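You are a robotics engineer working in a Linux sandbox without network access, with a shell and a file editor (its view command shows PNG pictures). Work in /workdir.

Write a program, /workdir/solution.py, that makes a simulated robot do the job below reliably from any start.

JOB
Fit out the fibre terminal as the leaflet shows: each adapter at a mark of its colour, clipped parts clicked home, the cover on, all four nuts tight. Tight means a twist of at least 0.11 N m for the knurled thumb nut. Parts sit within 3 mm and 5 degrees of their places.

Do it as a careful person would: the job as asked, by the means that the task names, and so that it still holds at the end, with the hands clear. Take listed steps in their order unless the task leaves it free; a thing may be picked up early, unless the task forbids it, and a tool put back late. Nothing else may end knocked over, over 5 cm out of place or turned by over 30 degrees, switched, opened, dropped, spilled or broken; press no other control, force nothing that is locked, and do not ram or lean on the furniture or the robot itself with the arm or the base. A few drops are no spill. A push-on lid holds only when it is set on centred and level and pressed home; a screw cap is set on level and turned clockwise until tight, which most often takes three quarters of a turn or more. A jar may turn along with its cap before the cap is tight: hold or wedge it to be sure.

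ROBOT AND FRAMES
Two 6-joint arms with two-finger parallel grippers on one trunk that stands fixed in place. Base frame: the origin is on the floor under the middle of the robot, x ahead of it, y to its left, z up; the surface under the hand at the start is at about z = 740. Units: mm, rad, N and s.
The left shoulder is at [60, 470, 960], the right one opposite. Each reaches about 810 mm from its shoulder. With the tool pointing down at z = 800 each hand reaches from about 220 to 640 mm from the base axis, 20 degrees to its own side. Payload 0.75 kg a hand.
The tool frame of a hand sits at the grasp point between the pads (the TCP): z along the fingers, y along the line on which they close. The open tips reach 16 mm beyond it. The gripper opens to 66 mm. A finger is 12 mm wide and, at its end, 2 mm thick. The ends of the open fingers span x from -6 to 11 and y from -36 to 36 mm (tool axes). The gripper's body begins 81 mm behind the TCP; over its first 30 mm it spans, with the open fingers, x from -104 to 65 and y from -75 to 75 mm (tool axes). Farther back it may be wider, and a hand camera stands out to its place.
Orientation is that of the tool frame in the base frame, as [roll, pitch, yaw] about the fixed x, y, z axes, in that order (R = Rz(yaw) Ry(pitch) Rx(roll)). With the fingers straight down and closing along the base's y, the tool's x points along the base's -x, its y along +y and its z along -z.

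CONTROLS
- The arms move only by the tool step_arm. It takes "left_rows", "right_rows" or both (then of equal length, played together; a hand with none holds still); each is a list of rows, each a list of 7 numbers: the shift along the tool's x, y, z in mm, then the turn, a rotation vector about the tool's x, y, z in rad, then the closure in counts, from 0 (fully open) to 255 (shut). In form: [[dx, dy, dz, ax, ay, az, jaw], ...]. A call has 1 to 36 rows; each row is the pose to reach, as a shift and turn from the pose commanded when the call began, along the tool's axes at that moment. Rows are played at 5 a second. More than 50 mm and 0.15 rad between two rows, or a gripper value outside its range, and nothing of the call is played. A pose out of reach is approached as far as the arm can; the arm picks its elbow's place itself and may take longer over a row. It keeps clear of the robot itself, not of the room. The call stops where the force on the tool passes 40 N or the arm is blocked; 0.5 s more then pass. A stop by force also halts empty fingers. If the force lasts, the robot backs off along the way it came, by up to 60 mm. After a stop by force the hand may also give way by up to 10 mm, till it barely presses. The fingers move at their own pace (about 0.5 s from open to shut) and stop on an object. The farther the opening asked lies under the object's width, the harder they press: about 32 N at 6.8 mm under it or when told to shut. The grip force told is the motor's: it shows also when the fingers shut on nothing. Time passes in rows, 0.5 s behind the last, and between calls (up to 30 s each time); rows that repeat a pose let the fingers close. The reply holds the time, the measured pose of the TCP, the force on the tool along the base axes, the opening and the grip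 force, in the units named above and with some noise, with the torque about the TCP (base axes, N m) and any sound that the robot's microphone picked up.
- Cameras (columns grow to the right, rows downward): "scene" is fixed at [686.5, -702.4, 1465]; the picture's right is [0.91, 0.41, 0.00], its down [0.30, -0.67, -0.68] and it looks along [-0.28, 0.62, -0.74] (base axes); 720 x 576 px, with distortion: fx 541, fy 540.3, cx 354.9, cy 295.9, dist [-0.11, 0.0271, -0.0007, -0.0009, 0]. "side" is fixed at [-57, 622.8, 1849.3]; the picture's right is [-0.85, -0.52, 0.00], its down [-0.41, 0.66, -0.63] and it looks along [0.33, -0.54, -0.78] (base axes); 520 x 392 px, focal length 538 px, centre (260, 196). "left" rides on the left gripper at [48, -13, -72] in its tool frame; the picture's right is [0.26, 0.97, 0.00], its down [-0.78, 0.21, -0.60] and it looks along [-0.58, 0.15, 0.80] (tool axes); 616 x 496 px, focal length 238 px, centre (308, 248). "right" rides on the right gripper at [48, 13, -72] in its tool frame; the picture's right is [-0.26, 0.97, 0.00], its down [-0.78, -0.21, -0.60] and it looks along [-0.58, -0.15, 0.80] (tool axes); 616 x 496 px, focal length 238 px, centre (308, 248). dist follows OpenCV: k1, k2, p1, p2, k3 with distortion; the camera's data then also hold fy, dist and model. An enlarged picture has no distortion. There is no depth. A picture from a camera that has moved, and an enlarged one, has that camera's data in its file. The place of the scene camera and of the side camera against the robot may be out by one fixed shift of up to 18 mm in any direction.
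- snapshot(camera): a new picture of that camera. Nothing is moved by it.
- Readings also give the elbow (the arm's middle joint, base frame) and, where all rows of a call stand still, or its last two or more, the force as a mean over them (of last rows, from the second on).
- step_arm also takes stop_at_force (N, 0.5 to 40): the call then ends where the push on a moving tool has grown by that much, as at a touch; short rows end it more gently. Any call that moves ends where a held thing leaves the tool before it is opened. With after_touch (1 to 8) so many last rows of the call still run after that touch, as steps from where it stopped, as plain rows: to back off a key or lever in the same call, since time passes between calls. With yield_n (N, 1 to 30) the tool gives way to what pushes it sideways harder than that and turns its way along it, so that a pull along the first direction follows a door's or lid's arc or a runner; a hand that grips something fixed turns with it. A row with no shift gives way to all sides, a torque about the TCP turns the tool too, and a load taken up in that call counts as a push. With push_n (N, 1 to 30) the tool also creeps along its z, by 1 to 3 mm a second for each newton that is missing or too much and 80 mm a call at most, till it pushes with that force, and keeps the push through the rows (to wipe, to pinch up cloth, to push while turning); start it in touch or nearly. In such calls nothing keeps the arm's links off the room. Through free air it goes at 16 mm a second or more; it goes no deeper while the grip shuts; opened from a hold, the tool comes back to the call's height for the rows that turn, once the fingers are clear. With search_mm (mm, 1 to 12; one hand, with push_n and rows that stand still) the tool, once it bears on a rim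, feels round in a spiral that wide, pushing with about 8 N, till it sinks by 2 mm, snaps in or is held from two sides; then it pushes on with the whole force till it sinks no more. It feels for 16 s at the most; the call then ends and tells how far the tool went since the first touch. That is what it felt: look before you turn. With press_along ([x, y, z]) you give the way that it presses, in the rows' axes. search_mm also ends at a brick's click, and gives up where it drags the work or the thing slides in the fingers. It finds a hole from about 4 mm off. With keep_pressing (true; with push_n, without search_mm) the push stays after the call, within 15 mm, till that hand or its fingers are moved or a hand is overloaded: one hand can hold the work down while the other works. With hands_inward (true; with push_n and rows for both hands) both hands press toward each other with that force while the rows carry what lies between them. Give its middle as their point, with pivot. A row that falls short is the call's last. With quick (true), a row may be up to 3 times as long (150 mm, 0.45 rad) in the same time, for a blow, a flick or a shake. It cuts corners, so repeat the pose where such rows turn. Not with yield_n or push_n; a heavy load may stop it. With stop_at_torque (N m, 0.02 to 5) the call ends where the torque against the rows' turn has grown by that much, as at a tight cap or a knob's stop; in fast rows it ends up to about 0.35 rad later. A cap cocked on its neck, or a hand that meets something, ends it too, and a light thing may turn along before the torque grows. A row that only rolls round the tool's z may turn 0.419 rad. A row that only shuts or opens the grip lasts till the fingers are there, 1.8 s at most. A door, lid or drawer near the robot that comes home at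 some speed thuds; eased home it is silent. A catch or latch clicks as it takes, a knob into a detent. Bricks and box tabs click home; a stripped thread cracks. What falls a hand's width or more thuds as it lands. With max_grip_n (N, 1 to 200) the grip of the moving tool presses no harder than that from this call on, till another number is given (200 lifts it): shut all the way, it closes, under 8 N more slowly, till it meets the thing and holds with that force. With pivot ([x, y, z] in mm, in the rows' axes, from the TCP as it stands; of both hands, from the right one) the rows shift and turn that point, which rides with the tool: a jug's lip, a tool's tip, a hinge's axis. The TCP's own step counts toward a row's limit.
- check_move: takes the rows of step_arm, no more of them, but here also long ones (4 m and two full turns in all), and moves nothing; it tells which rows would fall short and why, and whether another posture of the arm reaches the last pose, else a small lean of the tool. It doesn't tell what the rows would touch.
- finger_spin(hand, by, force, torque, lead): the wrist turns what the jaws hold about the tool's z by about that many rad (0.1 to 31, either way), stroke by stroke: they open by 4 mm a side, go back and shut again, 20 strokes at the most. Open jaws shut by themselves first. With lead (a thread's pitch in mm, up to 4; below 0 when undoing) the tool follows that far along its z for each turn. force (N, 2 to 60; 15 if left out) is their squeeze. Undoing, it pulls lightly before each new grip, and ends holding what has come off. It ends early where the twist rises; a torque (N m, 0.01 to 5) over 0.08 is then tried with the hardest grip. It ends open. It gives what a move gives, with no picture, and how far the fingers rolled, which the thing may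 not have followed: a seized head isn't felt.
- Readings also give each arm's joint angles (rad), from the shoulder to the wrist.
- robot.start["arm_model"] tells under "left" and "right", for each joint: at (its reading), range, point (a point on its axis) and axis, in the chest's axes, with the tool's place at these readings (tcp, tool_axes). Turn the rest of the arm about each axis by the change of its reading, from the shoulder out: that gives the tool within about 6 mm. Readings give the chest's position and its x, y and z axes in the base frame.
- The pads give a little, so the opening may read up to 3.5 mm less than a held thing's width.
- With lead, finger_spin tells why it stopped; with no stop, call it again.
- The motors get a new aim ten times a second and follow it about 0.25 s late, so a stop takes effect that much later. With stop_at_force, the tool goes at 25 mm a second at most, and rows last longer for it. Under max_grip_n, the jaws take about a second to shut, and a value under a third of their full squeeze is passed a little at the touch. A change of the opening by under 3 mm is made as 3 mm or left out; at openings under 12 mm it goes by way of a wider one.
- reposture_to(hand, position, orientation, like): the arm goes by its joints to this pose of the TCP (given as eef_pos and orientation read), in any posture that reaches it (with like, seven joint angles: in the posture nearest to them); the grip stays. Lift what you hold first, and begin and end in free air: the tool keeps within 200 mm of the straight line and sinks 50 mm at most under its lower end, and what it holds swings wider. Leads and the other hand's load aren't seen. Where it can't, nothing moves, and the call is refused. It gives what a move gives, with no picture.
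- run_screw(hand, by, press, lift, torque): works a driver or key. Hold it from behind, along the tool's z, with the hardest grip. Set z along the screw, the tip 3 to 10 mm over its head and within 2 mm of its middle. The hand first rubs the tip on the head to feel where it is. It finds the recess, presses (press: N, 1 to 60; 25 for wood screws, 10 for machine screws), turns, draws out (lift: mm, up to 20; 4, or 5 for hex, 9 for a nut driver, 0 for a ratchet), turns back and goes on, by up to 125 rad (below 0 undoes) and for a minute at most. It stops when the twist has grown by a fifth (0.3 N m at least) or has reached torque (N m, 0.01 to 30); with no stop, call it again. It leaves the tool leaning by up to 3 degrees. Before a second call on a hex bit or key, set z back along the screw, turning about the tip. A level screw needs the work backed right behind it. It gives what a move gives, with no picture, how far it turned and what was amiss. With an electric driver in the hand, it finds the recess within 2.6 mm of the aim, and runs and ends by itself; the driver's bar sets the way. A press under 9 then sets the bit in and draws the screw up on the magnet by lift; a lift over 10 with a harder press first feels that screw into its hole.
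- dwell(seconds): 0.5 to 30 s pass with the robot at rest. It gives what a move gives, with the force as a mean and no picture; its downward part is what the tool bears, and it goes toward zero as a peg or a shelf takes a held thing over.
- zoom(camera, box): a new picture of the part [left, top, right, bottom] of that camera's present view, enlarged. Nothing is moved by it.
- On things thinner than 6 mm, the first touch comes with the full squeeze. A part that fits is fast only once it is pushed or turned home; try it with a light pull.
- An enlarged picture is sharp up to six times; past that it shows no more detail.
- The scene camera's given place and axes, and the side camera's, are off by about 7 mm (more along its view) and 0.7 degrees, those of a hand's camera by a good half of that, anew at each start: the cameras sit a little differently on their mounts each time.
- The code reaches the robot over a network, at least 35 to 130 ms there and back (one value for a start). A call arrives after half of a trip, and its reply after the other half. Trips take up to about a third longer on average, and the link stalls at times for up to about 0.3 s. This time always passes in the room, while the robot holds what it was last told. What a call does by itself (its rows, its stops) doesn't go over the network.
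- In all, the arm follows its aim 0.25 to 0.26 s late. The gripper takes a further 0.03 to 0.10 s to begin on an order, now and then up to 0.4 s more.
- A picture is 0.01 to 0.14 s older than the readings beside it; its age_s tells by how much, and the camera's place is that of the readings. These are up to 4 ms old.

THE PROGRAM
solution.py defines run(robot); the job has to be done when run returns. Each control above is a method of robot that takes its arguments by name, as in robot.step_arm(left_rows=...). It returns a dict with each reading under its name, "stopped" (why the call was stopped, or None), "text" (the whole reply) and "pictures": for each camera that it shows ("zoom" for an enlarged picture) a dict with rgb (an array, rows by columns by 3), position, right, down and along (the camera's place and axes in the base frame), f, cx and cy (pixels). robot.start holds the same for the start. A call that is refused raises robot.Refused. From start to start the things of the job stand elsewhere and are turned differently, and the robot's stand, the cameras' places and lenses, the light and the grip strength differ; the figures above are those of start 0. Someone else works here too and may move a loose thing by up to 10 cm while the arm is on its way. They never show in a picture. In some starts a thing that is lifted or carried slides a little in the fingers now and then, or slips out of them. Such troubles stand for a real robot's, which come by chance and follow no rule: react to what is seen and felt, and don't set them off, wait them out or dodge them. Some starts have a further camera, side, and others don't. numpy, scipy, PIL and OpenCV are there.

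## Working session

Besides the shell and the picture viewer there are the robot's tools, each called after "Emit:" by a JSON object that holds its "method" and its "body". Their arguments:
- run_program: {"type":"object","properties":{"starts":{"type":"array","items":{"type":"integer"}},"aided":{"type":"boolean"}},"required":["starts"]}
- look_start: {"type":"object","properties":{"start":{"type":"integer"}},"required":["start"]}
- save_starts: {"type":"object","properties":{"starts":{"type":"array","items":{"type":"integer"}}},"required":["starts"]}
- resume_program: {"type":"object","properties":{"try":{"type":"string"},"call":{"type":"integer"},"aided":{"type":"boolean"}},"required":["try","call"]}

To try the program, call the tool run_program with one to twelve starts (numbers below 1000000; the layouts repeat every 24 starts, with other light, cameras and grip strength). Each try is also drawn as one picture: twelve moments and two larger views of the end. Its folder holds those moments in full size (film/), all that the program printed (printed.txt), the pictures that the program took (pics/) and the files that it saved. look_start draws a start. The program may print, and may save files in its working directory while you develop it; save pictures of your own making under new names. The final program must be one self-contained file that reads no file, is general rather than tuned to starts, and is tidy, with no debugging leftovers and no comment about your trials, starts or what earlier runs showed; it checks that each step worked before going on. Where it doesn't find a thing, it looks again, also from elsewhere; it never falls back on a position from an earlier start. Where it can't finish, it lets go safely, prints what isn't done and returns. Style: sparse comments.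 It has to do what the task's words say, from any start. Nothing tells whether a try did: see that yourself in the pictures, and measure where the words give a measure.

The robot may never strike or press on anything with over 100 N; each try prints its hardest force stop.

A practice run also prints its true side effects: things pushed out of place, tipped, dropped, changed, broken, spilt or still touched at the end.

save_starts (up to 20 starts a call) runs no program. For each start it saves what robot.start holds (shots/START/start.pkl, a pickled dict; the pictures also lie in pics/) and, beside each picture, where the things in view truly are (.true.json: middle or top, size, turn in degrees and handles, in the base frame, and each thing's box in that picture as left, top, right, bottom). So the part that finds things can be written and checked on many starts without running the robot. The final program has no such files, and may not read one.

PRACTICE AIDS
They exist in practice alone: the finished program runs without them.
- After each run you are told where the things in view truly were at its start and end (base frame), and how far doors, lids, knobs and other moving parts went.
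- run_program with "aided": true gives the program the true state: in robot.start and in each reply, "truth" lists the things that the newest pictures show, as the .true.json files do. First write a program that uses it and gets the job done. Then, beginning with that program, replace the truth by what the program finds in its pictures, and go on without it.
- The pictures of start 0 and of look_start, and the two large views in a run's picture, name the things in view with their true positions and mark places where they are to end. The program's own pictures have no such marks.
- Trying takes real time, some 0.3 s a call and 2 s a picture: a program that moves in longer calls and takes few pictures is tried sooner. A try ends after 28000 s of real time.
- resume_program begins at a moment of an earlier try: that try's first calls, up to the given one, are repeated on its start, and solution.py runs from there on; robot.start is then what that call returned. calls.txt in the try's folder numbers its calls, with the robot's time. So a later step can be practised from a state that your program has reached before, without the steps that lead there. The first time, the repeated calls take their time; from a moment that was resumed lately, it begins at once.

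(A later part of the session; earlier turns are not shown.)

```bash
cd /workdir; cat src/c_models.py src/d_fit.py src/g_eye.py
```

```text
# ---------------------------------------------------------------- the terminal's parts, origins in the middle of their feet

SLOTS = [29 * (k - 2.5) for k in range(6)]
NOTCHES, POSTS, PINS = (-72, -42), (-70, -26), (1, 87)
CLAMP_STUDS, COVER_STUDS = (-83, -31), (-111, 111)
MARK_Y = -53.5


def both(rows, axis=0):
    """Boxes together with their mirror images."""
    return rows + [r[:2 * axis] + (-r[2 * axis], -r[2 * axis + 1]) + r[2 * axis + 2:] for r in rows]


def painted(rows, material):
    return [r + (material,) for r in rows]


def shell_shape():
    boxes = both([(97, 100, -68, 68, 0, 22), (100, 111, -7.5, 7.5, 0, 20)])
    boxes += [(-100, 100, -68, 68, 0, 4), (-100, 100, 65, 68, 0, 7.1), (-100, 100, -68, -59, 0, 11.3),
              (-100, -79.85, 65, 68, 0, 22), (-64.15, -49.85, 65, 68, 0, 22), (-34.15, 100, 65, 68, 0, 22),
              (-91, -23, 31, 45, 0, 12), (14.8, 77.2, -38.2, -36.15, 0, 9.8), (14.8, 77.2, -21.85, -19.8, 0, 9.8),
              (14.8, 16.85, -38.2, -19.8, 0, 9.8), (75.15, 77.2, -38.2, -19.8, 0, 9.8)]
    for a, b in zip([None] + SLOTS, SLOTS + [None]):
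        for half, y0, y1, top in ((6.85, -68, -65.85, 22), (6.85, -61.15, -59, 22), (10.75, -65.85, -61.15, 19)):
            boxes.append((-100 if a is None else a + half, 100 if b is None else b - half, y0, y1, 0, top))
    marks = [(x - 6, x + 6, MARK_Y - 4, MARK_Y + 4, 4, 4.05, MARK) for x in SLOTS]
    white = ([(x, 0, 7.5, 0, 35) for x in COVER_STUDS] + [(x, -10, 5, 0, 15.5) for x in POSTS]
             + [(x, -10, 3.35, 18.25, 18.3) for x in POSTS] + [(x, 20, 6, 0, 15.65) for x in PINS]
             + [(x, 20, 2.45, 15.65, 25.65) for x in PINS])
    steel = [(x, 0, 2.5, 35, 47.3) for x in COVER_STUDS] + [(x, 38, 2.5, 12, 25.9) for x in CLAMP_STUDS]
    return Shape(painted(boxes, WHITE) + marks, painted(white, WHITE) + painted(steel, STEEL))


def adapter_shape(colour, rounding):
    """Rounded edges make it look thinner than it is."""
    ports = both(both([(0.75, 5.45, 12.5, 13.65, 2.45, 7.6, WHITE)]), 1)
    return Shape([(-x, x, -y, y, rounding, 10 - rounding, colour) for x, y in ((6.4, 13.4), (10.4, 1.45))] + ports)


def deck_shape():
    frame = both([(2.85, 35.15, 12.15, 14.15, 0, 8.4), (5.7, 32.3, 11.3, 12.2, 0, 3.9)], 1)
    frame += [(x, x + 2, -14.15, 14.15, 0, 8.4) for x in (2.85, 33.15)]
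    boxes = [(-49.9, 49.9, -26.9, 26.9, 0, 3.6)] + both([(-49.9, 49.9, 24, 26.9, 0, 10.45)], 1) + both(frame)
    return Shape(painted(boxes, SLATE), [(x, 0, 2.85, 3.6, 3.65, STEEL) for x in (-43, 43)])


def cover_shape(handle_colour):
    handle = [(-32, 32, -8, 8, 18, 31.6), (-30.5, 30.5, -6.5, 6.5, 33.3, 33.35)]
    return Shape(painted(handle, handle_colour) + both([(99.1, 120, -9, 9, 12.7, 18, WHITE)]),
                 [(x, 0, 3.1, 18, 18.05, HOLE) for x in COVER_STUDS])


HERE = np.eye(4)
SHELL, DECK, COVER, SHADED_COVER = shell_shape(), deck_shape(), cover_shape(WHITE), cover_shape(STEEL)
SPOOL = Shape(cyls=[(0, 0, 19.4, 14.4, 16.8, YELLOW), (0, 0, 15.65, 0, 14.4, YELLOW), (0, 0, 5.2, 16.8, 16.85, HOLE)])
NUT = Shape(cyls=[(0, 0, 9.13, 3.8, 13.7, BLACK), (0, 0, 6.2, 0, 3.8, BLACK), (0, 0, 2.8, 13.7, 13.75, HOLE)])
CLAMP = Shape([(-33.8, 33.8, -6.85, 6.85, 0, 7.6, RED)], [(x, 0, 3.05, 7.6, 7.65, HOLE) for x in (-26, 26)])
GROMMET = Shape(painted(both([(-10.45, 10.45, 2.5, 5.45, 0, 15)], 1) + [(-7.3, 7.3, -2.5, 2.5, 1.2, 15)], BLACK))
HOLDER = Shape(painted([(-13, 13, -11, 11, 0, 10.6)]
                       + [(-13, 13, y - 0.8, y + 0.8, 10.6, 14.7) for y in np.arange(-3, 4) * 3.4], ORANGE))
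SPLITTER = Shape([(-27.3, 27.3, -5.35, 5.35, 0.3, 14.4, STEEL)] + both([(24, 28, -6, 6, 1, 13.6, SLATE)]))


# ---------------------------------------------------------------- edge fitting

class View:
    """A picture with its lens; points are given in the camera's frame."""

    def __init__(self, picture):
        self.rgb = np.ascontiguousarray(picture["rgb"][..., :3])
        self.f = float(picture["f"])
        self.c = np.array([picture["cx"], picture["cy"]], float) - 0.5
        self.size = np.array(self.rgb.shape[1::-1])
        self.log = cv2.GaussianBlur(np.log(self.rgb.astype(np.float32) + 12), (0, 0), 0.8)
        self.blind = np.zeros(self.rgb.shape[:2], bool)
        self.slopes = {}

    def slope(self, blur):
        """The gradients of the picture blurred by about so many pixels."""
        blur = 1.15 ** round(np.log(blur) / np.log(1.15))
        if blur not in self.slopes:
            soft = cv2.GaussianBlur(self.log, (0, 0), blur)
            self.slopes[blur] = [cv2.Sobel(soft, cv2.CV_32F, *k, scale=blur / 4) * ~self.blind[..., None]
                                 for k in ((1, 0), (0, 1))]
        return self.slopes[blur]

    def project(self, P):
        return P[..., :2] / np.maximum(P[..., 2:], 1.0) * self.f + self.c

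    def rays(self, uv):
        uv = np.asarray(uv, float)
        return np.concatenate([(uv - self.c) / self.f, np.ones(uv.shape[:-1] + (1,))], -1)

    def shows(self, uv, margin=2):
        inside = ((uv >= margin) & (uv < self.size - 1 - margin)).all(-1)
        i = np.clip(np.round(uv), 0, self.size - 1).astype(int)
        return inside & ~self.blind[i[..., 1], i[..., 0]]

    def sample(self, uv):
        return cv2.remap(self.log, uv.astype(np.float32), None, cv2.INTER_LINEAR, borderMode=cv2.BORDER_REPLICATE)


class Edges:
    """The edges of some things (shape, pose) that a view should show when their common frame stands at T.

    Other things hide them or lie behind them; floor is the table's pose in that frame."""

    def __init__(self, view, things, T, others=(), floor=None, up=Z, pixels=5.0):
        self.view = view
        eye, R = inv(T)[:3, 3], T[:3, :3]
        P, D, owner = [], [], []
        for k, (shape, at) in enumerate(things):
            depth = max(apply(T @ at, shape.centre)[2], 90)
            p, d, o = shape.outline(apply(inv(at), eye), max(pixels * depth / view.f, 0.35))
            P.append(apply(at, p))
            D.append(d @ at[:3, :3].T)
            owner.append(o + 1000 * k)
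        P, D, owner = np.vstack(P), np.vstack(D), np.concatenate(owner)
        C = apply(T, P)
        uv = view.project(C)
        along = (view.project(apply(T, P + 0.1 * D)) - uv) * C[:, 2:] / view.f / 0.1
        keep = (C[:, 2] > 20) & view.shows(uv) & (norm(along, axis=1) > 0.3)
        every = list(things) + list(others)
        keep[keep] = (1 - cast_all(every, eye, P[keep] - eye)[0]) * C[keep, 2] < 0.4
        P, D, C, uv, owner, along = P[keep], D[keep], C[keep], uv[keep], owner[keep], unit(along[keep])
        normal = np.c_[-along[:, 1], along[:, 0]]
        step = np.maximum(0.3 * view.f / C[:, 2:], 0.9)
        sides = []
        for sign in (-1, 1):
            rays = view.rays(uv + sign * step * normal) @ R
            t, n, m = cast_all(every, eye, rays)
            if floor is not None:
                on = ~np.isfinite(t)
                t[on] = (floor[:3, 3] - eye) @ floor[:3, 2] / (rays[on] @ floor[:3, 2])
                n[on], m[on] = floor[:3, 2], MAT
            sides.append((np.minimum(t, 1e4), n, m, np.log(ALBEDO[m] * (0.72 + 0.28 * (n @ up))[:, None] + 12)))
        (t0, n0, m0, c0), (t1, n1, m1, c1) = sides
        folded, stepped = (n0 * n1).sum(1) < 0.6, np.abs(t0 - t1) > 2.5 + 3 * step[:, 0] * C[:, 2] / view.f
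        keep = ((m0 != m1) | folded | stepped) & (m0 != FINGER) & (m1 != FINGER)
        change = c1 - c0
        change -= 0.85 * change.mean(1, keepdims=True) * ((m0 != m1) & (VIVID[m0] | VIVID[m1]))[:, None]
        self.sure = ((m0 != m1) & ~VAGUE[m0] & ~VAGUE[m1] & (norm(change, axis=1) > 0.45))[keep]
        self.P, self.D, self.owner, self.change = P[keep], D[keep], owner[keep], change[keep]
        self.weight = np.where(self.sure, 1.0, 0.5)

    def geometry(self, T):
        """Pixels, normals in the picture, and how the pixels move along these with a nudge of T."""
        v, R = self.view, T[:3, :3]
        C = apply(T, self.P)
        uv = v.project(C)
        along = unit(v.project(C + 0.1 * self.D @ R.T) - uv)
        n = np.c_[-along[:, 1], along[:, 0]]
        g = (np.c_[n, -(n * C[:, :2]).sum(1) / C[:, 2]] * v.f / C[:, 2:]) @ R
        return uv, n, np.c_[g, np.cross(self.P, g)], v.f / C[:, 2]

    def strength(self, step):
        """How well steps of colour (points, offsets, 3) agree with the expected ones, 0 to 1."""
        want = np.where(norm(self.change, axis=1, keepdims=True) > 0.05, unit(self.change), 0)
        signed, size = (step * want[:, None]).sum(-1), norm(step, axis=-1)
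        g = np.where(self.sure[:, None], np.maximum(signed, 0), 0.7 * size + 0.3 * signed)
        return g / (g + np.where(self.sure, 0.10, 0.06)[:, None])

    def search(self, T, reach):
        """Candidates for each edge point, as offsets along its normal within reach (mm), with their strengths."""
        uv, n, J, scale = self.geometry(T)
        half = int(np.clip(np.ceil(reach * np.median(scale)), 3, 40))
        offsets = np.arange(-half - 2, half + 3)
        line = uv[:, None] + offsets[None, :, None] * n[:, None]
        across = np.c_[n[:, 1], -n[:, 0]][:, None] * 1.3
        colour = (self.view.sample(line) + self.view.sample(line + across) + self.view.sample(line - across)) / 3
        s = self.strength(colour[:, 2:] - colour[:, :-2])
        mid, before, after = s[:, 1:-1], s[:, :-2], s[:, 2:]
        peak = np.where((mid >= before) & (mid > after) & (mid > 0.2) & self.view.shows(line[:, 2:-2], 1), mid, 0)
        fine = offsets[2:-2] + np.clip(0.5 * (before - after) / np.minimum(before - 2 * mid + after, -1e-6), -0.5, 0.5)
        top = np.argsort(-peak, 1)[:, :4]
        return np.take_along_axis(fine, top, 1), np.take_along_axis(peak, top, 1), J, scale


class Fit:
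    def __init__(self, T, support=0.0, count=0, info=None):
        self.T, self.support, self.count = T, support, count
        self.info = np.zeros((6, 6)) if info is None else info


def spread(shift, turn):
    """The information matrix of a pose that is known to so many mm and degrees."""
    return np.diag(1 / np.r_[np.broadcast_to(shift, 3), rad(np.broadcast_to(turn, 3))] ** 2)


def refine(edges, T, prior, info, reaches=(2.0, 0.8)):
    """Pulls the edges onto the pictures' own, against a prior pose with that information."""
    edges = [e for e in edges if len(e.P) > 3]
    if not edges:
        return Fit(T)
    weight = np.concatenate([e.weight for e in edges])
    share = 1 / (1 + len(weight) / 60)
    for reach in reaches:
        offset, power, J, scale = (np.concatenate(part) for part in zip(*(e.search(T, reach) for e in edges)))
        noise = np.hypot(0.35, 0.1 * scale)
        d, off_prior, rows = np.zeros(6), gap(prior, T), np.arange(len(J))
        for width in np.geomspace(0.6 * reach, 0.2 * reach, 7):
            miss = offset - (J @ d)[:, None]
            belief = power ** 2 * np.exp(-0.5 * (miss / np.maximum(width * scale, 1.5 * noise)[:, None]) ** 2)
            best = belief.argmax(1)
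            w = weight * belief[rows, best] / (belief[rows, best] + 0.15) / noise ** 2 * share
            H = J.T @ (J * w[:, None])
            d = d + np.linalg.solve(H + info, J.T @ (w * miss[rows, best]) - info @ (off_prior + d))
        T = nudge(T, d)
    met = (power * np.exp(-0.5 * ((offset - (J @ d)[:, None]) / (2 * noise[:, None])) ** 2)).max(1)
    fit = Fit(T, float(np.minimum(met / 0.5, 1) @ weight / weight.sum()), len(weight), H)
    fit.met, fit.miss, fit.edges = met, miss[rows, best], edges  #DEV
    return fit


def scan(edges, poses, blur):
    """How well the edges agree with their picture, blurred by so many pixels, at each of many poses."""
    view = edges.view
    pick = np.linspace(0, len(edges.P) - 1, min(len(edges.P), 260)).astype(int)
    P, D = edges.P[pick], edges.D[pick]
    sure, weight, change = edges.sure[pick], edges.weight[pick], edges.change[pick]
    want = np.where(norm(change, axis=1, keepdims=True) > 0.05, unit(change), 0).astype(np.float32)
    gx, gy = view.slope(blur)
    scores = []
    for k in range(0, len(poses), 1500):
        Ts = np.asarray(poses[k:k + 1500], np.float32)
        Rt = Ts[:, :3, :3].transpose(0, 2, 1)
        C = P.astype(np.float32) @ Rt + Ts[:, None, :3, 3]
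        uv = view.project(C).astype(np.float32)
        t = D.astype(np.float32) @ Rt
        t = t[..., :2] - C[..., :2] / C[..., 2:] * t[..., 2:]
        t /= norm(t, axis=-1, keepdims=True) + 1e-6
        step = (cv2.remap(gy, uv, None, cv2.INTER_LINEAR) * t[..., :1]
                - cv2.remap(gx, uv, None, cv2.INTER_LINEAR) * t[..., 1:])
        signed = np.einsum("pnk,nk->pn", step, want)
        g = np.where(sure, np.maximum(signed, 0), 0.7 * np.sqrt(np.einsum("pnk,pnk->pn", step, step)) + 0.3 * signed)
        scores.append((g / (g + np.where(sure, 0.15, 0.08))) @ weight / weight.sum())
    return np.concatenate(scores)


def hunt(edges_at, T, middle, stages, count=1200):
    """Random search round T in stages of spreads (mm, degrees, share of the distance) and blur (mm)."""
    rng = np.random.default_rng(0)
    for shift, turn, depth, blur in stages:
        edges = edges_at(T)
        if len(edges.P) < 8:
            break
        sight = middle - inv(T)[:3, 3]
        for share in (1.0, 0.5):
            R = Rotation.from_rotvec(rng.normal(size=(count, 3)) * rad(turn) * share).as_matrix()
            moves = np.tile(HERE, (count + 1, 1, 1))
            moves[1:, :3, :3] = R
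            moves[1:, :3, 3] = middle - R @ middle + share * (rng.normal(size=(count, 3)) * shift
                                                             + rng.normal(size=(count, 1)) * depth * sight)
            T = (T @ moves)[scan(edges, T @ moves, max(blur * edges.view.f / norm(sight), 0.8)).argmax()]
    return T


# ---------------------------------------------------------------- hand cameras

class Sight(View):
    """A hand camera's picture, with the fingers masked."""

    def __init__(self, arm, picture):
        super().__init__(picture)
        self.motors = arm.chain.ik(camera_pose(picture) @ inv(arm.told_mount))
        self.opening = arm.opening
        self.place(arm)

    def place(self, arm):
        self.tool = arm.chain.fk(self.motors + arm.offset)
        self.camera = self.tool @ arm.mount
        self.eye = self.camera[:3, 3]
        blind = np.zeros(self.rgb.shape[:2], np.uint8)
        for side in (-1, 1):
            for levels in ((TIP, -45), (-45, -55, -65, -75, -85)):
                C = apply(inv(arm.mount), finger(self.opening, side, levels, 0.5))
                cv2.fillConvexPoly(blind, cv2.convexHull(self.project(C[C[:, 2] > 5]).astype(np.int32)), 1)
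        self.blind, self.slopes = cv2.dilate(blind, np.ones((3, 3))) > 0, {}

    def pixels(self, P):
        return self.project(apply(inv(self.camera), P))

    def ground(self, uv, z):
        rays = self.rays(uv) @ self.camera[:3, :3].T
        return self.eye + rays * (z - self.eye[2]) / np.minimum(rays[..., 2:], -1e-3)


def snapshot(arm):
    return Sight(arm, arm.robot.snapshot(camera=arm.name)["pictures"][arm.name])


def close_up(arm, point, radius):
    """An enlarged picture of a ball round a point, or None where that is out of view."""
    C, size = apply(inv(arm.tool @ arm.mount), point), arm.frame
    middle = C[:2] / max(C[2], 1) * arm.focal + size / 2
    if (middle < 0).any() or (middle > size).any():
        return None
    half = np.clip(radius * arm.focal * norm(C) / C[2] ** 2 / size[1], 1 / 12, 0.5) * size
    middle = np.clip(middle, half, size - half)
    box = np.r_[np.ceil(middle - half), np.floor(middle + half)].astype(int).tolist()
    return Sight(arm, arm.robot.zoom(camera=arm.name, box=box)["pictures"]["zoom"])


def viewpoint(arm, point, distance, R, ahead=0.1):
    """The tool pose with orientation R whose camera sees the point clear of the fingers."""
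    return pose(point - R @ (arm.mount[:3, 3] + distance * unit([-ahead, -0.003 * arm.mount[1, 3], 1])), R)


def leaning(yaw, tilt=0.0, towards=0.0):
    """Tool orientation: turned by yaw from the start's, the fingers then swung out of the vertical towards a heading."""
    return rot(np.array([np.sin(towards), -np.cos(towards), 0]) * tilt) @ rot(Z * yaw) @ DOWN


def shell_candidates(view, table):
    """Poses suggested by pale patches of the shell's size."""
    light = cv2.GaussianBlur(view.rgb.astype(np.float32), (0, 0), 1.2)[..., :2].mean(2)
    grid = np.stack(np.meshgrid(*map(np.arange, view.size)), -1)
    P = view.ground(grid, table + 14)
    bench = (np.abs(P[..., 0] - 430) < 260) & (np.abs(P[..., 1]) < 480) & ~view.blind
    found = []
    for ratio in (1.3, 1.18, 1.45) if bench.sum() > 2000 else ():
        pale = (light > ratio * np.median(light[bench])) & bench
        pale = cv2.morphologyEx(pale.astype(np.uint8), cv2.MORPH_CLOSE, np.ones((5, 5)))
        count, labels = cv2.connectedComponents(cv2.morphologyEx(pale, cv2.MORPH_OPEN, np.ones((9, 9))))
        for k in range(1, count):
            middle, (a, b), turn = cv2.minAreaRect(P[labels == k, :2].astype(np.float32))
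            if 160 < max(a, b) < 275 and 100 < min(a, b) < 185:
                W = flat(*middle, table, rad(turn) + (b > a) * PI / 2)
                if all(norm(W[:3, 3] - V[:3, 3]) > 8 for V in found):
                    found += [W, W @ turned(Z, PI)]
    return found


def fit_shell(view, W, things=((SHELL, HERE),), others=(), widths=(2.5, 6, 12)):
    """The best fit of the shell round a guess, searching ever wider until one is convincing."""
    edges = lambda T: Edges(view, things, T, others, floor=HERE)
    start = inv(view.camera) @ W
    best = Fit(start)
    for width in widths:
        T = hunt(edges, start, SHELL.centre, ((width, 2, 0.025, 2.2),), int(500 * width))
        T = hunt(edges, T, SHELL.centre, ((2, 1.5, 0.02, 1.8), (1.2, 1, 0.01, 1.2)))
        best = max(best, refine([edges(T)], T, T, spread(20, 5), (3, 1.5, 0.8)), key=lambda fit: fit.support)
        if best.support > 0.77:
            break
    return best


class FingerEdges(Edges):
    """The outlines of the fingers' ends, for a tool at T in the camera's frame."""

    def __init__(self, view, T):
        self.view, P, D = view, [], []
        for side in (-1, 1):
            corners = finger(view.opening, side, (TIP, -15))
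            ring = cv2.convexHull(view.project(apply(T, corners)).astype(np.float32), returnPoints=False)[:, 0]
            for i, j in zip(ring, np.roll(ring, -1)):
                if min(i, j) < 4 and i ^ j in (1, 2, 4):
                    s = np.linspace(0.1, 0.9, int(norm(corners[j] - corners[i]) / 1.2) + 1)
                    P.append(corners[i] + s[:, None] * (corners[j] - corners[i]))
                    D.append(np.tile(unit(corners[j] - corners[i]), (len(s), 1)))
        self.P, self.D = np.vstack(P), np.vstack(D)
        self.change, self.weight = -np.ones_like(self.P), np.ones(len(self.P))
        self.sure = self.weight > 0


def fit_fingers(arm, sight):
    """Where the tool lies in its camera's frame."""
    view = View(dict(rgb=sight.rgb, f=sight.f, cx=sight.c[0] + 0.5, cy=sight.c[1] + 0.5))
    view.opening, told = sight.opening, inv(arm.told_mount)
    stages = ((4, 0, 0.05, 2.5), (1.5, 0, 0.02, 1.0), (0.5, 0, 0.01, 0.4))
    T = hunt(lambda T: FingerEdges(view, T), told, Z * TIP, stages)
    return refine([FingerEdges(view, T)], T, told, spread(8, 0.4), (1.5, 0.8, 0.5))


def adjoint(T):
    """Maps a nudge of a frame to the same motion as a nudge of the frame at T in it."""
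    R, p = T[:3, :3], T[:3, 3]
    return np.block([[R.T, R.T @ np.cross(p, np.eye(3))], [np.zeros((3, 3)), R.T]])


def calibrate(arms, W):
    """Joint offsets and camera mounts that best explain the arms' sightings of the shell; returns its pose."""
    play = np.diag(np.r_[0.15, 0.15, 0.15, rad([0.12, 0.12, 0.08])] ** 2)
    root = lambda covariance: np.linalg.cholesky(inv(covariance)).T
    rows = []
    for k, arm in enumerate(arms):
        for motors, T, info in arm.sightings:
            A = np.eye(6) if motors is None else adjoint(arm.mount @ T)
            rows.append((k, motors, T, root(inv(info + spread(20, 5)) + A @ play @ A.T)))
    sigma = np.r_[100, 100, 2, 1, np.tile(np.r_[rad([1, 0.5, 0.5, 3, 1, 3]), 4, 4, 6, rad([0.4, 0.4, 0.4])], len(arms))]
    W = flat(W[0, 3], W[1, 3], TABLE, heading(W[:, 0]))

    def misses(x):
        shell, own = W @ flat(*x[:4]), x[4:].reshape(-1, 2, 6)
        to_camera = [inv(nudge(arm.told_mount, d[1])) for arm, d in zip(arms, own)]
        return np.array([L @ gap(T, to_camera[k] if motors is None else
                                 to_camera[k] @ inv(arms[k].chain.fk(motors + own[k, 0])) @ shell)
                         for k, motors, T, L in rows])

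    x = np.r_[np.zeros(4), np.ravel([(arm.offset, gap(arm.told_mount, arm.mount)) for arm in arms])]
    for scale in (40, 20, 8, 4, 4):
        miss = misses(x)
        trust = 1 / np.sqrt(1 + (norm(miss, axis=1, keepdims=True) / scale) ** 2)
        J = np.array([((misses(x + d) - miss) * trust).ravel() for d in np.diag(sigma) * 1e-4]).T / 1e-4
        x = x - sigma * np.linalg.solve(J.T @ J + np.eye(len(x)), J.T @ (miss * trust).ravel() + x / sigma)
    for arm, (offset, mount) in zip(arms, x[4:].reshape(-1, 2, 6)):
        arm.offset, arm.mount = offset, nudge(arm.told_mount, mount)
    return W @ flat(*x[:4]), norm(misses(x), axis=1)
```

```bash
cd /workdir; cat src/h_bench.py src/j_hands.py src/k_spot.py
```

```text
# ---------------------------------------------------------------- the bench

ON_SIDE = [rot(X * PI / 2), rot(-X * PI / 2)]


class Kind:
    """A sort of part: its look, the point where it is pinched, and the axis across which it is held for fitting."""

    def __init__(self, name, shape, count, pinch, across, clicks=True, alike=False, bulk=None, weight=0.0, spans=None, ends=0):
        self.name, self.shape, self.count, self.clicks, self.weight = name, shape, count, clicks, weight
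        self.pinch, self.across, self.round = np.array(pinch, float), across, across is None
        self.alike = alike  # looks much the same upside down
        self.guided = np.array([(-ends, 0, 0), (ends, 0, 0)], float)
        self.bulk = bulk or shape
        self.spans = np.array(spans or shape.size, float)
        self.radius = norm(self.bulk.size) / 2
        lo, hi = self.bulk.centre - self.bulk.size / 2, self.bulk.centre + self.bulk.size / 2
        grid = np.stack(np.meshgrid(*(np.linspace(a, b, int((b - a) / 14) + 2) for a, b in zip(lo, hi))), -1).reshape(-1, 3)
        if not len(self.bulk.lo):
            grid[:, :2] *= np.minimum(hi[0] / np.maximum(norm(grid[:, :2], axis=1, keepdims=True), 1e-6), 1)
        self.hull = grid

    def resting(self, R, x, y):
        """The pose on the table with that orientation and the middle over x, y."""
        middle = R @ self.bulk.centre
        return pose((x - middle[0], y - middle[1], TABLE - (self.hull @ R[2]).min()), R)

    def upended(self, T):
        return T @ pose(self.bulk.centre) @ turned(X, PI) @ pose(-self.bulk.centre)


COVER_BULK = Shape([(x, x + 10, y, y + 8, 0, 18, GLASS) for x in range(-100, 100, 10) for y in range(-68, 68, 8)]
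                   + painted(both([(100, 120, -9, 9, 0, 18)]) + [(-32, 32, -8, 8, 0, 33.4)], WHITE))
shell_kind = Kind("shell", SHELL, 1, (PINS[0], 20, 10), None, weight=1.5, spans=(12, 12, 99))
spool = Kind("spool", SPOOL, 2, (0, 0, 14.5), None)
splitter = Kind("splitter", SPLITTER, 1, (0, 0, 10.5), 1, alike=True, ends=28)
blue_adapter, green_adapter = (Kind(name + " adapter", adapter_shape(colour, 0.45), 3, (0, 0, 5.3), 1, alike=True,
                                    bulk=adapter_shape(colour, 0), spans=(21, 27.3, 10))
                               for name, colour in (("blue", BLUE), ("green", GREEN)))
grommet = Kind("grommet", GROMMET, 2, (0, 0, 8), 1, alike=True)
clamp = Kind("clamp", CLAMP, 1, (0, 0, 5), 1, clicks=False, alike=True, ends=26)
nut = Kind("nut", NUT, 4, (0, 0, 11), None, clicks=False)
deck = Kind("deck", DECK, 1, (0, 0, 5.5), 1, clicks=False, ends=43)
holder = Kind("holder", HOLDER, 2, (0, 0, 12), 1)
cover = Kind("cover", COVER, 1, (0, 0, 25), 1, clicks=False, bulk=COVER_BULK, weight=1.0, spans=(99, 16, 99), ends=111)
LOOSE = (spool, splitter, blue_adapter, green_adapter, grommet, clamp, nut, deck, holder, cover)


class Part:
    """A perched part lies on or against something, not flat on the table."""

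    def __init__(self, kind, T, perched=False):
        self.kind, self.T, self.perched, self.lost = kind, T, perched, False

    @property
    def middle(self):
        return apply(self.T, self.kind.bulk.centre)


class Site:
    """A part's place in the shell; entry is how far above it the part first meets what guides it."""

    def __init__(self, kind, at, entry):
        self.kind, self.at, self.entry = kind, pose(at), entry
        self.filled, self.tight, self.done, self.turn = False, False, False, 0.0


def leaflet_steps(colours):
    deck_top = 15.65 + 3.6
    return ([Site(spool, (x, -10, 4), 14.3) for x in POSTS] + [Site(splitter, (46, -29, 4), 5.8)]
            + [Site(kind, (x, -63.5, 11.3), 10.7) for kind, x in zip(colours, SLOTS)]
            + [Site(grommet, (x, 66.5, 7.1), 14.9) for x in NOTCHES] + [Site(clamp, (-57, 38, 12), 14)]
            + [Site(nut, (x, 38, 20), 6.0) for x in CLAMP_STUDS] + [Site(deck, (44, 20, 15.65), 10)]
            + [Site(holder, (44 + x, 20, deck_top), 4.8) for x in (-19, 19)] + [Site(cover, (0, 0, 22), 12.6)]
            + [Site(nut, (x, 0, 40), 7.3) for x in COVER_STUDS])


MAP_CORNER, MAP_SIZE = np.array([0.0, -800.0]), (1600, 900)
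PLATFORM_X, PLATFORM_TOP = PLATFORM_EDGE + (7, 3)
METERS_X, METERS_TOP = 470, TABLE + 88  # instruments stand at the back, to the left of the parts


def cells(P):
    """Columns and rows of points in the 1 mm maps."""
    i = np.clip(np.round(P[..., :2] - MAP_CORNER), 0, np.array(MAP_SIZE[::-1]) - 1).astype(np.int32)
    return i[..., ::-1]


def look_up(chart, P):
    i = cells(P)
    return chart[i[..., 1], i[..., 0]]


def disc(radius):
    return cv2.getStructuringElement(cv2.MORPH_ELLIPSE, (2 * radius + 1,) * 2)


def solids(shape):
    """The corner points of each of a shape's solids."""
    boxes = [np.array([[x, y, z] for x in (a[0], b[0]) for y in (a[1], b[1]) for z in (a[2], b[2])])
             for a, b in zip(shape.lo, shape.hi)]
    ring = np.arange(12) * PI / 6
    return boxes + [np.array([[x + r * np.cos(a), y + r * np.sin(a), z] for a in ring for z in (z0, z1)])
                    for x, y, r, z0, z1, _ in shape.cyl]


class Relief:
    """Heights of all that the hands must keep clear of, and the room left for setting things down.

    whim shuffles the choice among good grips, and those like the snags, which have failed, are shunned."""

    def __init__(self, ground, usable, parts, whim=0.0, snags=()):
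        heights, self.whim, self.snags = ground.copy(), whim, snags
        blocks = [apply(part.T, P) for part in parts for P in solids(part.kind.bulk)]
        for P in sorted(blocks, key=lambda P: P[:, 2].max()):
            cv2.fillConvexPoly(heights, cv2.convexHull(cells(P).copy()), float(P[:, 2].max()))
        heights = np.maximum(heights, ground)
        self.fine = cv2.dilate(heights, disc(1))
        self.coarse = cv2.dilate(heights, disc(8)) + 3
        meters = self.coarse[METERS_X:, MAP_SIZE[0] - usable.any(0)[::-1].argmax() + 23:]
        meters[:] = np.maximum(meters, METERS_TOP)
        self.room = cv2.distanceTransform((heights < TABLE + 1).astype(np.uint8), cv2.DIST_L2, 3) * usable

    def clearance(self, tools, opening, held=None):
        """The least height of the hand, and of points that it holds, over the relief, for a stack of tool poses."""
        R, p = np.swapaxes(tools[:, :3, :3], 1, 2), tools[:, None, :3, 3]
        apart = np.sign(FINGERS[:, 1:2]) * tools[:, None, :3, 1] * np.reshape(opening, (-1, 1, 1)) / 2
        body = BODY if held is None else np.vstack([BODY, held])
        return np.minimum(*((P[..., 2] - look_up(chart, P)).min(1)
                            for P, chart in ((FINGERS @ R + p + apart, self.fine), (body @ R + p, self.coarse))))


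# ---------------------------------------------------------------- moving about, picking up and setting down

def fit_thing(view, shape, T, others, info, stages, reaches=(1.5, 0.8, 0.5), axes=None, enough=0.85):
    """Fits a shape that is expected at T in the base frame; info and stages are along the base's axes or the given ones."""
    F = pose(apply(T, shape.centre), axes)
    own, start = inv(F) @ T, inv(view.camera) @ F

    def edges(C):
        back = inv(view.camera @ C)
        return Edges(view, [(shape, own)], C, [(s, back @ at) for s, at in others], inv(F) @ pose(Z * TABLE), F[2, :3])

    fit = Fit(start, -1)
    for first in range(len(stages)):
        if fit.support < enough:
            C = hunt(edges, start, np.zeros(3), stages[first:], 500)
            fit = max(fit, refine([edges(C)], C, start, info, reaches), key=lambda fit: fit.support)
    fit.world = view.camera @ fit.T @ own
    return fit


ON_TABLE = spread((6, 6, 0.7), (0.4, 0.4, 12))
NEARBY = (((2.5, 2.5, 0.3), (0.1, 0.1, 6), 0.002, 1.5), ((0.8, 0.8, 0.3), (0.1, 0.1, 2), 0.002, 0.6))
ANYHOW = spread((6, 6, 5), 12), (((3, 3, 1.5), 11, 0.01, 1.6), (1, 3.5, 0.005, 0.7))


def shows_underside(view, T):
    """Whether a standing grommet shows the dark grooves that run beside its web underneath."""
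    x, y = np.meshgrid(np.linspace(-4.5, 4.5, 19), np.arange(-50, 51) / 10)
    uv = view.pixels(apply(T, np.stack([x, y, 0 * x + GROMMET.size[2]], -1)))
    across = np.median(view.sample(uv).mean(2), 1, keepdims=True)
    dips = cv2.morphologyEx(across, cv2.MORPH_BLACKHAT, np.ones((23, 1)))[12:-12]
    return T[2, 2] > 0.9 and unit(view.eye - T[:3, 3])[2] > 0.85 and view.shows(uv).all() and dips.sum() > 6


class Bench:
    """What is known of the table, and the arms' ways across it."""

    def __init__(self, robot):
        self.robot = robot
        self.arms = [Arm(robot, "right"), Arm(robot, "left")]
        self.shell, self.loose, self.sites = Part(shell_kind, None), [], []
        self.ground = np.full(MAP_SIZE[::-1], TABLE, np.float32)
        self.ground[:PLATFORM_X] = PLATFORM_TOP
        self.usable = np.zeros(self.ground.shape, np.uint8)
        self.held, self.grasp, self.hand = None, None, self.arms[0]
        self.setbacks, self.mirages, self.snags = 0, [], []  # in this step; finds and grips that came to nothing

    @property
    def W(self):
        return self.shell.T

    def seated(self):
        return [Part(site.kind, self.W @ site.at) for site in self.sites if site.filled]

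    def parts(self, but=None):
        return [part for part in [self.shell] + self.seated() + self.loose if part is not but and part is not self.held]

    def relief(self, but=None, extra=()):
        return Relief(self.ground, self.usable, self.parts(but) + list(extra), 0.7 * max(self.setbacks - 1, 0), self.snags)

    def around(self, point, but=None, within=70):
        return [(part.kind.shape, part.T) for part in self.parts(but)
                if norm((part.middle - point)[:2]) < within + part.kind.radius]

    def park(self, arm):
        T = pose((300, 1.15 * arm.chain.shoulder[1], 990), DOWN)
        if norm(arm.tool[:3, 3] - T[:3, 3]) > 25:
            self.go(arm, T)

    def travel(self, arm, T, jaw=None):
        for other in self.arms:
            if other is not arm:
                self.park(other)
        self.hand = arm
        self.go(arm, T, jaw)

    def go(self, arm, T, jaw=None):
        """Up, across and down again, no higher than what lies between demands."""
        relief, start = self.relief(), arm.tool
        load = None if self.held is None else apply(self.grasp, self.held.kind.hull)
        opening = max(arm.opening, jaw or 0)
        lowest = lambda tool: apply(tool, np.vstack([FINGERS, BODY] + ([] if load is None else [load])))[:, 2].min()

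        def column(tool, level):
            rise = max(level - lowest(tool), 0)
            tools = np.array([shifted(tool, Z * h) for h in np.linspace(0, rise, int(rise / 22) + 2)])
            return list(arm.chain.ik(tools, min(arm.chain.ik(tool)[2], FOLD)))

        far = norm((T - start)[:2, 3]) > 50
        for level in TABLE + np.array([22, 36, 52, 65, 85, 110, 150, 200])[2 * far:]:
            up, down = column(start, level), column(T, level)[::-1]
            a, b = up[-1], down[0]
            count = int(np.abs((b - a) * [14, 12, 10, 8, 8, 8]).max()) + 2
            across_q = np.linspace(a, b, 6 * count)
            across = arm.chain.fk(across_q)
            if (min(relief.clearance(across, o, load).min() for o in (opening, arm.opening)) > 7
                    and arm.leeway(across_q).min() > 14):
                break
        s = np.linspace(0, 1, count + 1)[1:]
        across = [a + (b - a) * u for u in 0.5 * s + 0.25 * (1 - np.cos(PI * s))]
        rising = norm(up[-1] - up[0]) > 1e-3
        if rising and jaw is not None and not arm.glide(up[1:], rest=False):
            raise Trouble("the arm was stopped on its way up")
        path = (up[1:] + [a] if rising and jaw is None else []) + across
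        if not arm.glide(path + ([b] + down[1:] if norm(down[-1] - b) > 1e-3 else []), jaw):
            raise Trouble("the arm was stopped on its way")

    def sight_part(self, arm, part):
        """Fits a loose part from where the hand is; returns its pose as that arm sees it, or None."""
        view = close_up(arm, part.middle, part.kind.radius + 9)
        if view is None:
            return None
        fit = fit_thing(view, part.kind.shape, part.T, self.around(part.middle, part),
                        *(ANYHOW if part.perched else (ON_TABLE, NEARBY)))
        LOG(view, fit, "sight " + part.kind.name)
        if fit.support < (0.7 if part.perched else 0.62) or fit.count < 30:
            return None
        return part.kind.upended(fit.world) if part.kind is grommet and shows_underside(view, fit.world) else fit.world

    def reach(self, arm, part, grip):
        """Has a last look at the part and brings the fingers down to it; returns its pose, or None if it lies differently."""
        kind, planned = part.kind, part.T
        relief, back = self.relief(), nudge(grip.tools, (-7, 0, -45, 0, 0, 0))
        qs = arm.chain.ik(np.array([shifted(back, Z * h) for h in range(0, 110, 6)]), FOLD)
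        clear = (relief.clearance(arm.chain.fk(qs), grip.opening + 8) > 5) & (arm.leeway(qs) > 14)
        self.snags.append(grip.tools)
        self.travel(arm, arm.chain.fk(qs[np.r_[clear[:-1], True].argmax()]), jaw=grip.opening)
        seen = self.sight_part(arm, part)
        if seen is None:
            self.mirages.append(part)
            raise Lost(part)
        if kind.round:
            seen = seen @ turned(Z, -gap(planned, seen)[5])
        part.T = seen if part.perched else levelled(kind, seen)
        change = gap(planned, part.T)
        if norm(change[:3]) > 4 or norm(change[3:]) > 0.14:
            SAY("  differently", change)
            self.snags.pop()
            return None
        T = shifted(part.T, apply(seen, kind.bulk.centre) - part.middle)
        tool = T @ inv(planned) @ grip.tools
        above = shifted(tool, Z * max(apply(part.T, kind.hull)[:, 2].max() + 8 - apply(tool, Z * TIP)[2], 8))
        if relief.clearance(arm.chain.fk(np.array(arm.line(above, 6))), grip.opening).min() < 2:
            self.go(arm, above)
        aim = arm.settle_over(above, [Z * TIP], 1.1, 3)
        drop = (tool - above)[:3, 3]
        free = arm.glide([arm.chain.ik(shifted(aim, drop * s)) for s in (0.4, 0.75, 1)])
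        for _ in range(2):
            SAY("  down", (arm.tool - tool)[:3, 3])
            if free and arm.tool[2, 3] > tool[2, 3] + 1:
                drop = drop + np.clip((tool - arm.tool)[:3, 3], -3, 3)
                free = arm.glide([arm.chain.ik(shifted(aim, drop))])
        if not free or arm.tool[2, 3] > tool[2, 3] + 3:
            arm.slide(shifted(above, Z * 15))
            raise Trouble("the fingers did not get round the " + kind.name)
        SAY("pick", kind.name, arm.name, "miss", gap(tool, arm.tool)[:3], "z", seen[2, 3] - part.T[2, 3], "change", change[:3])
        return T

    def pick(self, arm, part, grip):
        """Takes the part, unless it lies a little differently."""
        kind, T = part.kind, self.reach(arm, part, grip)
        if T is None:
            return False
        arm.stay(3, jaw=0)
        SAY("  opening", arm.opening, grip.width)
        if not (0.6 * kind.spans.min() < arm.opening if part.perched else -4.5 < arm.opening - grip.width < 3):
            arm.stay(2, jaw=grip.opening)
            arm.slide(shifted(arm.tool, Z * 30))
            self.mirages.append(part)
            raise Lost(part)
        self.snags.pop()
        self.held, self.grasp = part, inv(arm.tool) @ T
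        self.grasp[1, 3] -= apply(self.grasp, kind.pinch if part.T[2, 2] > 0.9 else kind.bulk.centre)[1]
        self.taken_at, arm.load = arm.tool, kind.weight
        return True

    def dropped(self, arm):
        return arm.opening < 0.5 * self.held.kind.spans.min() or "left the tool" in arm.stop

    def check_hold(self, arm):
        if self.dropped(arm):
            raise Trouble("the " + self.held.kind.name + " slipped out of the fingers")

    def let_go(self, arm, rise=30):
        """Opens as wide as there is room, so that no finger catches on the way up."""
        openings = np.minimum(arm.opening + np.array([26, 20, 15, 11, 8]), OPEN)
        clear = self.relief().clearance(np.array([arm.tool] * 5), openings + 4)
        opening = openings[(clear >= min(clear[-1] - 0.3, 4)).argmax()]
        arm.load, self.held = 0.0, None
        arm.play([arm.command(arm.q)] * 4, jaw=opening)
        SAY("  let go", opening, arm.opening, clear)
        if openings[-1] < arm.opening < opening - 2:
            arm.stay(3, jaw=arm.opening - 4)
        arm.slide(shifted(arm.tool, Z * rise), 10, rest=False)

    def set_down(self, arm, tool):
        self.travel(arm, shifted(tool, Z * 6))
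        arm.slide(tool, 3)
        self.check_hold(arm)
        self.let_go(arm)


class Lost(Trouble):
    def __init__(self, part, why="is not where it should be"):
        super().__init__("the " + part.kind.name + " " + why)
        part.lost = True


# ---------------------------------------------------------------- spotting things on the table

LEAFLET = Shape([(0, 300, -215, 215, -1, 0, WHITE)])
LEAFLET_SLOPE = turned(Y, -rad(60))


def fit_leaflet(view, W):
    """The pose of the middle of the leaflet's foot, somewhere behind the shell, and how well it fits."""
    best = flat(W[0, 3] + 230, W[1, 3], TABLE)
    for reach, blur in ((1.0, 2.5), (0.15, 1.0)):
        edges = Edges(view, [(LEAFLET, LEAFLET_SLOPE)], inv(view.camera) @ best, floor=HERE)
        dx, dy, yaw = combos(*(np.linspace(-r, r, n) * reach for r, n in ((110, 45), (160, 33), (0.3, 25))))
        tried = best @ poses(np.c_[dx, dy, 0 * dx], about(2, yaw))
        score = scan(edges, inv(view.camera) @ tried, blur) if len(edges.P) > 20 else 0 * dx
        best = tried[score.argmax()]
    return best, score.max()


def patches(view):
    """For each material, masks of the pixels that may show it; the view's scale is in pixels per mm."""
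    light, scale = view.log.mean(2), view.scale
    tint = view.log - light[..., None]
    tint = tint - np.median(tint[norm(tint, axis=2) < np.percentile(norm(tint, axis=2), 60)], axis=0)
    hues = np.log(ALBEDO[list(HUES)] + 12)
    likeness = unit(tint) @ unit(hues - hues.mean(1, keepdims=True)).T
    vivid = norm(tint, axis=2) > 0.16
    found = {hue: [vivid & (likeness.argmax(2) == k) & (likeness.max(2) > 0.9)] for k, hue in enumerate(HUES)}
    square = lambda mm: np.ones((int(mm * scale) | 1,) * 2, np.uint8)
    dark = cv2.morphologyEx(light, cv2.MORPH_BLACKHAT, square(34)) * ~vivid
    broad = cv2.morphologyEx(light, cv2.MORPH_BLACKHAT, square(75)) * ~vivid
    pale = cv2.morphologyEx(light, cv2.MORPH_TOPHAT, square(26)) * ~vivid
    busy = norm(np.concatenate(view.slope(1.0), 2), axis=2) > 0.16
    found.update({BLACK: [dark > 0.33, dark > 0.6], SLATE: [broad > 0.3, broad > 0.55], WHITE: [pale > 0.12],
                  STEEL: [pale > 0.1, (pale > 0.1) | (dark > 0.35) | (busy & ~vivid)]})
    close = lambda mask, mm: cv2.morphologyEx(mask.astype(np.uint8), cv2.MORPH_CLOSE, disc(int(mm * scale) + 1))
    return {key: [close(mask, {YELLOW: 6, STEEL: 3.5}.get(key, 3)) for mask in masks] for key, masks in found.items()}


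def spot(view, kind, rests, open_ground):
    """Fits of a kind of part, lying in one of the given ways, to the patches of its material."""
    guesses, scale, step = [], view.scale, max(int(2.2 * view.scale), 1)
    for mask, R in product(view.masks[kind.shape.material[0]], rests):
        rest, size = kind.resting(R, 0, 0), np.abs(R) @ (kind.shape.size if kind is not cover else (64, 16, 60))
        half, symmetric = size[:2].min() / 2, kind.round and abs(R[2, 2]) > 0.9
        depth = cv2.distanceTransform(mask, cv2.DIST_L2, 3)[::step, ::step] / scale
        count, labels = cv2.connectedComponents((depth > 0.55 * half).astype(np.uint8))
        for k in range(1, count):
            seeds = view.ground(np.argwhere(labels == k)[:, ::-1] * step, TABLE + 0.55 * size[2])
            seeds = seeds[open_ground(seeds)]
            if (not len(seeds) or depth[labels == k].max() > 1.3 * half + 0.6 * size[2] + 3
                    or norm(np.ptp(seeds, axis=0)) < 0.5 * (size[:2].max() - 2 * half) - 3):
                continue
            seeds, best = seeds[::len(seeds) // 150 + 1] * [1, 1, 0], (0, None, None)
            for yaw in yaws_of(kind, R)[:1 if symmetric else None]:
                T = flat(*seeds.mean(0), yaw) @ rest
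                edges = Edges(view, [(kind.shape, HERE)], inv(view.camera) @ T, floor=inv(T) @ pose(Z * TABLE),
                              up=T[2, :3], pixels=6 + kind.radius / 8)
                yaws = yaw + np.linspace(-PI, PI, 1 if symmetric else 3 + int(kind.radius / 12), endpoint=False) / 12
                tried = (poses(seeds[:, None], about(2, yaws)[None]) @ rest).reshape(-1, 4, 4)
                score = scan(edges, inv(view.camera) @ tried, 1.3 * scale) if len(edges.P) > 10 else np.zeros(len(tried))
                best = max(best, (score.max(), tried[score.argmax()], mask), key=lambda guess: guess[0])
            if best[0] > 0.27 and filled(view, kind, best[1], mask) > 0.5:
                guesses.append(best)
    fits = []
    for _, T, mask in sorted(guesses, key=lambda guess: -guess[0])[:2 * kind.count + 2]:
        if all(fit.support < 0.9 or norm(apply(T, kind.bulk.centre) - apply(fit.world, kind.bulk.centre)) > 4 for fit in fits):
            fit = fit_thing(view, kind.shape, T, view.known, ON_TABLE, [((1.2, 1.2, 0.3), (0.1, 0.1, 3), 0.004, 1.0)], (2, 1, 0.6))
            fit.support *= min(filled(view, kind, fit.world, mask) / 0.8, 1)
            fits.append(fit)
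    return fits


def filled(view, kind, T, mask):
    """The share of a part's outline in the picture that the mask fills."""
    ring = cv2.convexHull(view.pixels(apply(T, np.vstack(solids(kind.shape)))).astype(np.float32))[:, 0]
    uv = np.stack(combos(*np.linspace(ring.min(0), ring.max(0), 24).T), -1)
    uv = uv[np.isfinite(cast_all([(kind.shape, T)], view.eye, view.rays(uv) @ view.camera[:3, :3].T)[0])]
    seen = np.round(uv[view.shows(uv)]).astype(int)
    return mask[seen[:, 1], seen[:, 0]].mean() if len(seen) > 0.6 * len(uv) else 0.0


def rests_of(kind, fallen):
    """The ways in which a part may lie: as laid out, or after a fall."""
    usual = {grommet: ON_SIDE[:1], splitter: [np.eye(3), ON_SIDE[0]]}.get(kind, [np.eye(3)])
    if not fallen or kind in (deck, cover):
        return usual
    sides = ON_SIDE[:1] + ([] if kind.round or kind.radius > 20 else [rot(Y * PI / 2)])
    return [np.eye(3)] + sides + ([] if kind.alike else [rot(X * PI)])


def yaws_of(kind, R):
    return np.arange(6 if kind.alike or abs(R[2, 2]) > 0.9 else 12) * PI / 6


def fit_lying(view, kind, T, rests, others):
    """The best fit of a part that lies on the table in one of the given ways, about where T has it."""
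    middle, along = apply(T, kind.bulk.centre), lambda R: heading(R[:3, int(abs(R[2, 0]) > 0.7)])
    starts = [T] + [kind.resting(rot(Z * (along(T) - along(R))) @ R, *middle[:2]) for R in rests]
    stages = (((5, 5, 0.3), (0.1, 0.1, 9), 0.002, 1.8),) + NEARBY
    return max((fit_thing(view, kind.shape, start, others, ON_TABLE, stages) for start in starts), key=lambda fit: fit.support)


def strays(view, kind, region):
    """Pixels in a region's largest patches of a part's colour that the known things do not explain."""
    material, scale = BLACK if kind is splitter else kind.shape.material[0], view.scale
    alike = {BLUE: [MARK], GREEN: [MARK], BLACK: [HOLE, STEEL], SLATE: [BLACK, HOLE, STEEL]}.get(material, []) + [material]
    uv = np.stack(np.meshgrid(*(np.arange(0, n, 3) for n in view.size)), -1)
    shown = cast_all(view.known, view.eye, view.rays(uv).reshape(-1, 3) @ view.camera[:3, :3].T)[2].reshape(uv.shape[:2])
    explained = cv2.dilate((np.isin(shown, alike) | view.blind[::3, ::3]).astype(np.uint8), disc(int(0.6 * scale) + 1))
    novel = (view.masks[material][0][::3, ::3] > explained) * region(view.ground(uv, TABLE + 12))
    if kind.shape.material[0] == BLACK:  # shadows are not as dark
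        light = view.log.mean(2)[::3, ::3]
        novel = novel * np.clip((np.median(light) - light - 0.36) / 0.3, 0, 1)
    density, found = cv2.GaussianBlur(novel.astype(np.float32), (0, 0), 0.13 * kind.radius * scale), []
    while len(found) < 3 and density.max() > (0.04 if kind is splitter else 0.2):
        found.append(uv.reshape(-1, 2)[density.argmax()])
        density[norm(uv - found[-1], axis=2) < 1.2 * kind.radius * scale] = 0
    return found


def fit_tumbled(view, kind, middle, likely, others):
    """The best fit of a part that may lie in any way about that middle, most likely with the given orientation."""
    turns = [rot(CHANCE.normal(size=3) * 0.15) @ rot(Z * yaw) @ R for R in rests_of(kind, True) for yaw in yaws_of(kind, R)]
    wide = (1 + kind.radius / 6 * (X + Y), 11, 0.008, 1.4 + kind.radius / 40)
    fits = []
    for R in [likely] * 4 + turns:
        start = pose(middle - R @ kind.shape.centre, R)
        fits.append(fit_thing(view, kind.shape, start, (), spread((25, 25, 5), 25), (wide,) + ANYHOW[1], enough=0))
    return best_of(view, kind, [fit.world for fit in sorted(fits, key=lambda fit: -fit.support)[:4]], others)


def best_of(view, kind, guesses, others):
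    """The best fit from these poses, without favouring those that hide most of the part."""
    fits = [fit_thing(view, kind.shape, T, others, *ANYHOW) for T in guesses]
    most = max(fit.count for fit in fits)
    for fit in fits:
        fit.support *= min(fit.count / (0.7 * most + 10), 1) * (apply(fit.world, kind.shape.centre)[2] > TABLE)
    return max(fits, key=lambda fit: fit.support)


def fit_leaning_cover(view, region):
    """The best fit of the cover, tilted or lying on the shell, with its handle on any pale patch; or None."""
    step = int(3.5 * view.scale) + 1
    depth = cv2.distanceTransform(view.masks[WHITE][0], cv2.DIST_L2, 3)[::step, ::step] / view.scale
    uv = np.argwhere(depth > 4.5)[:, ::-1] * step
    handles = np.vstack([view.ground(uv, TABLE + height) for height in (36, 48, 60, 72)])
    handles, guesses = handles[region(handles)], []
    for yaw in np.arange(36) * PI / 36 if len(handles) else ():
        some = handles[CHANCE.integers(len(handles), size=6000)] + CHANCE.normal(size=(6000, 3)) * (1.5, 1.5, 4)
        R = Rotation.from_rotvec(CHANCE.normal(size=(6000, 3)) * (0.2, 0.1, 0.03)).as_matrix()
        tried = poses(some, rot(Z * yaw) @ R) @ pose(-Z * 31)
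        middle = flat(*view.ground(view.size / 2, TABLE), yaw)
        edges = Edges(view, [(COVER, HERE)], inv(view.camera) @ middle, floor=HERE, pixels=3)
        score = scan(edges, inv(view.camera) @ tried, 2.2 * view.scale)
        guesses.append((score.max(), tried[score.argmax()]))
    guesses = [T for _, T in sorted(guesses, key=lambda guess: -guess[0])[:8]]
    return best_of(view, cover, guesses, view.known) if guesses else None


def overlap(a, b):
    """Whether the middle of either part lies within the other."""
    def within(point, part):
        off = np.abs((point - part.middle) * [1, 1, 0] @ part.T[:3, :3])
        return (off < part.kind.bulk.size / 2 + 2).all()
    return within(a.middle, b) or within(b.middle, a)
```

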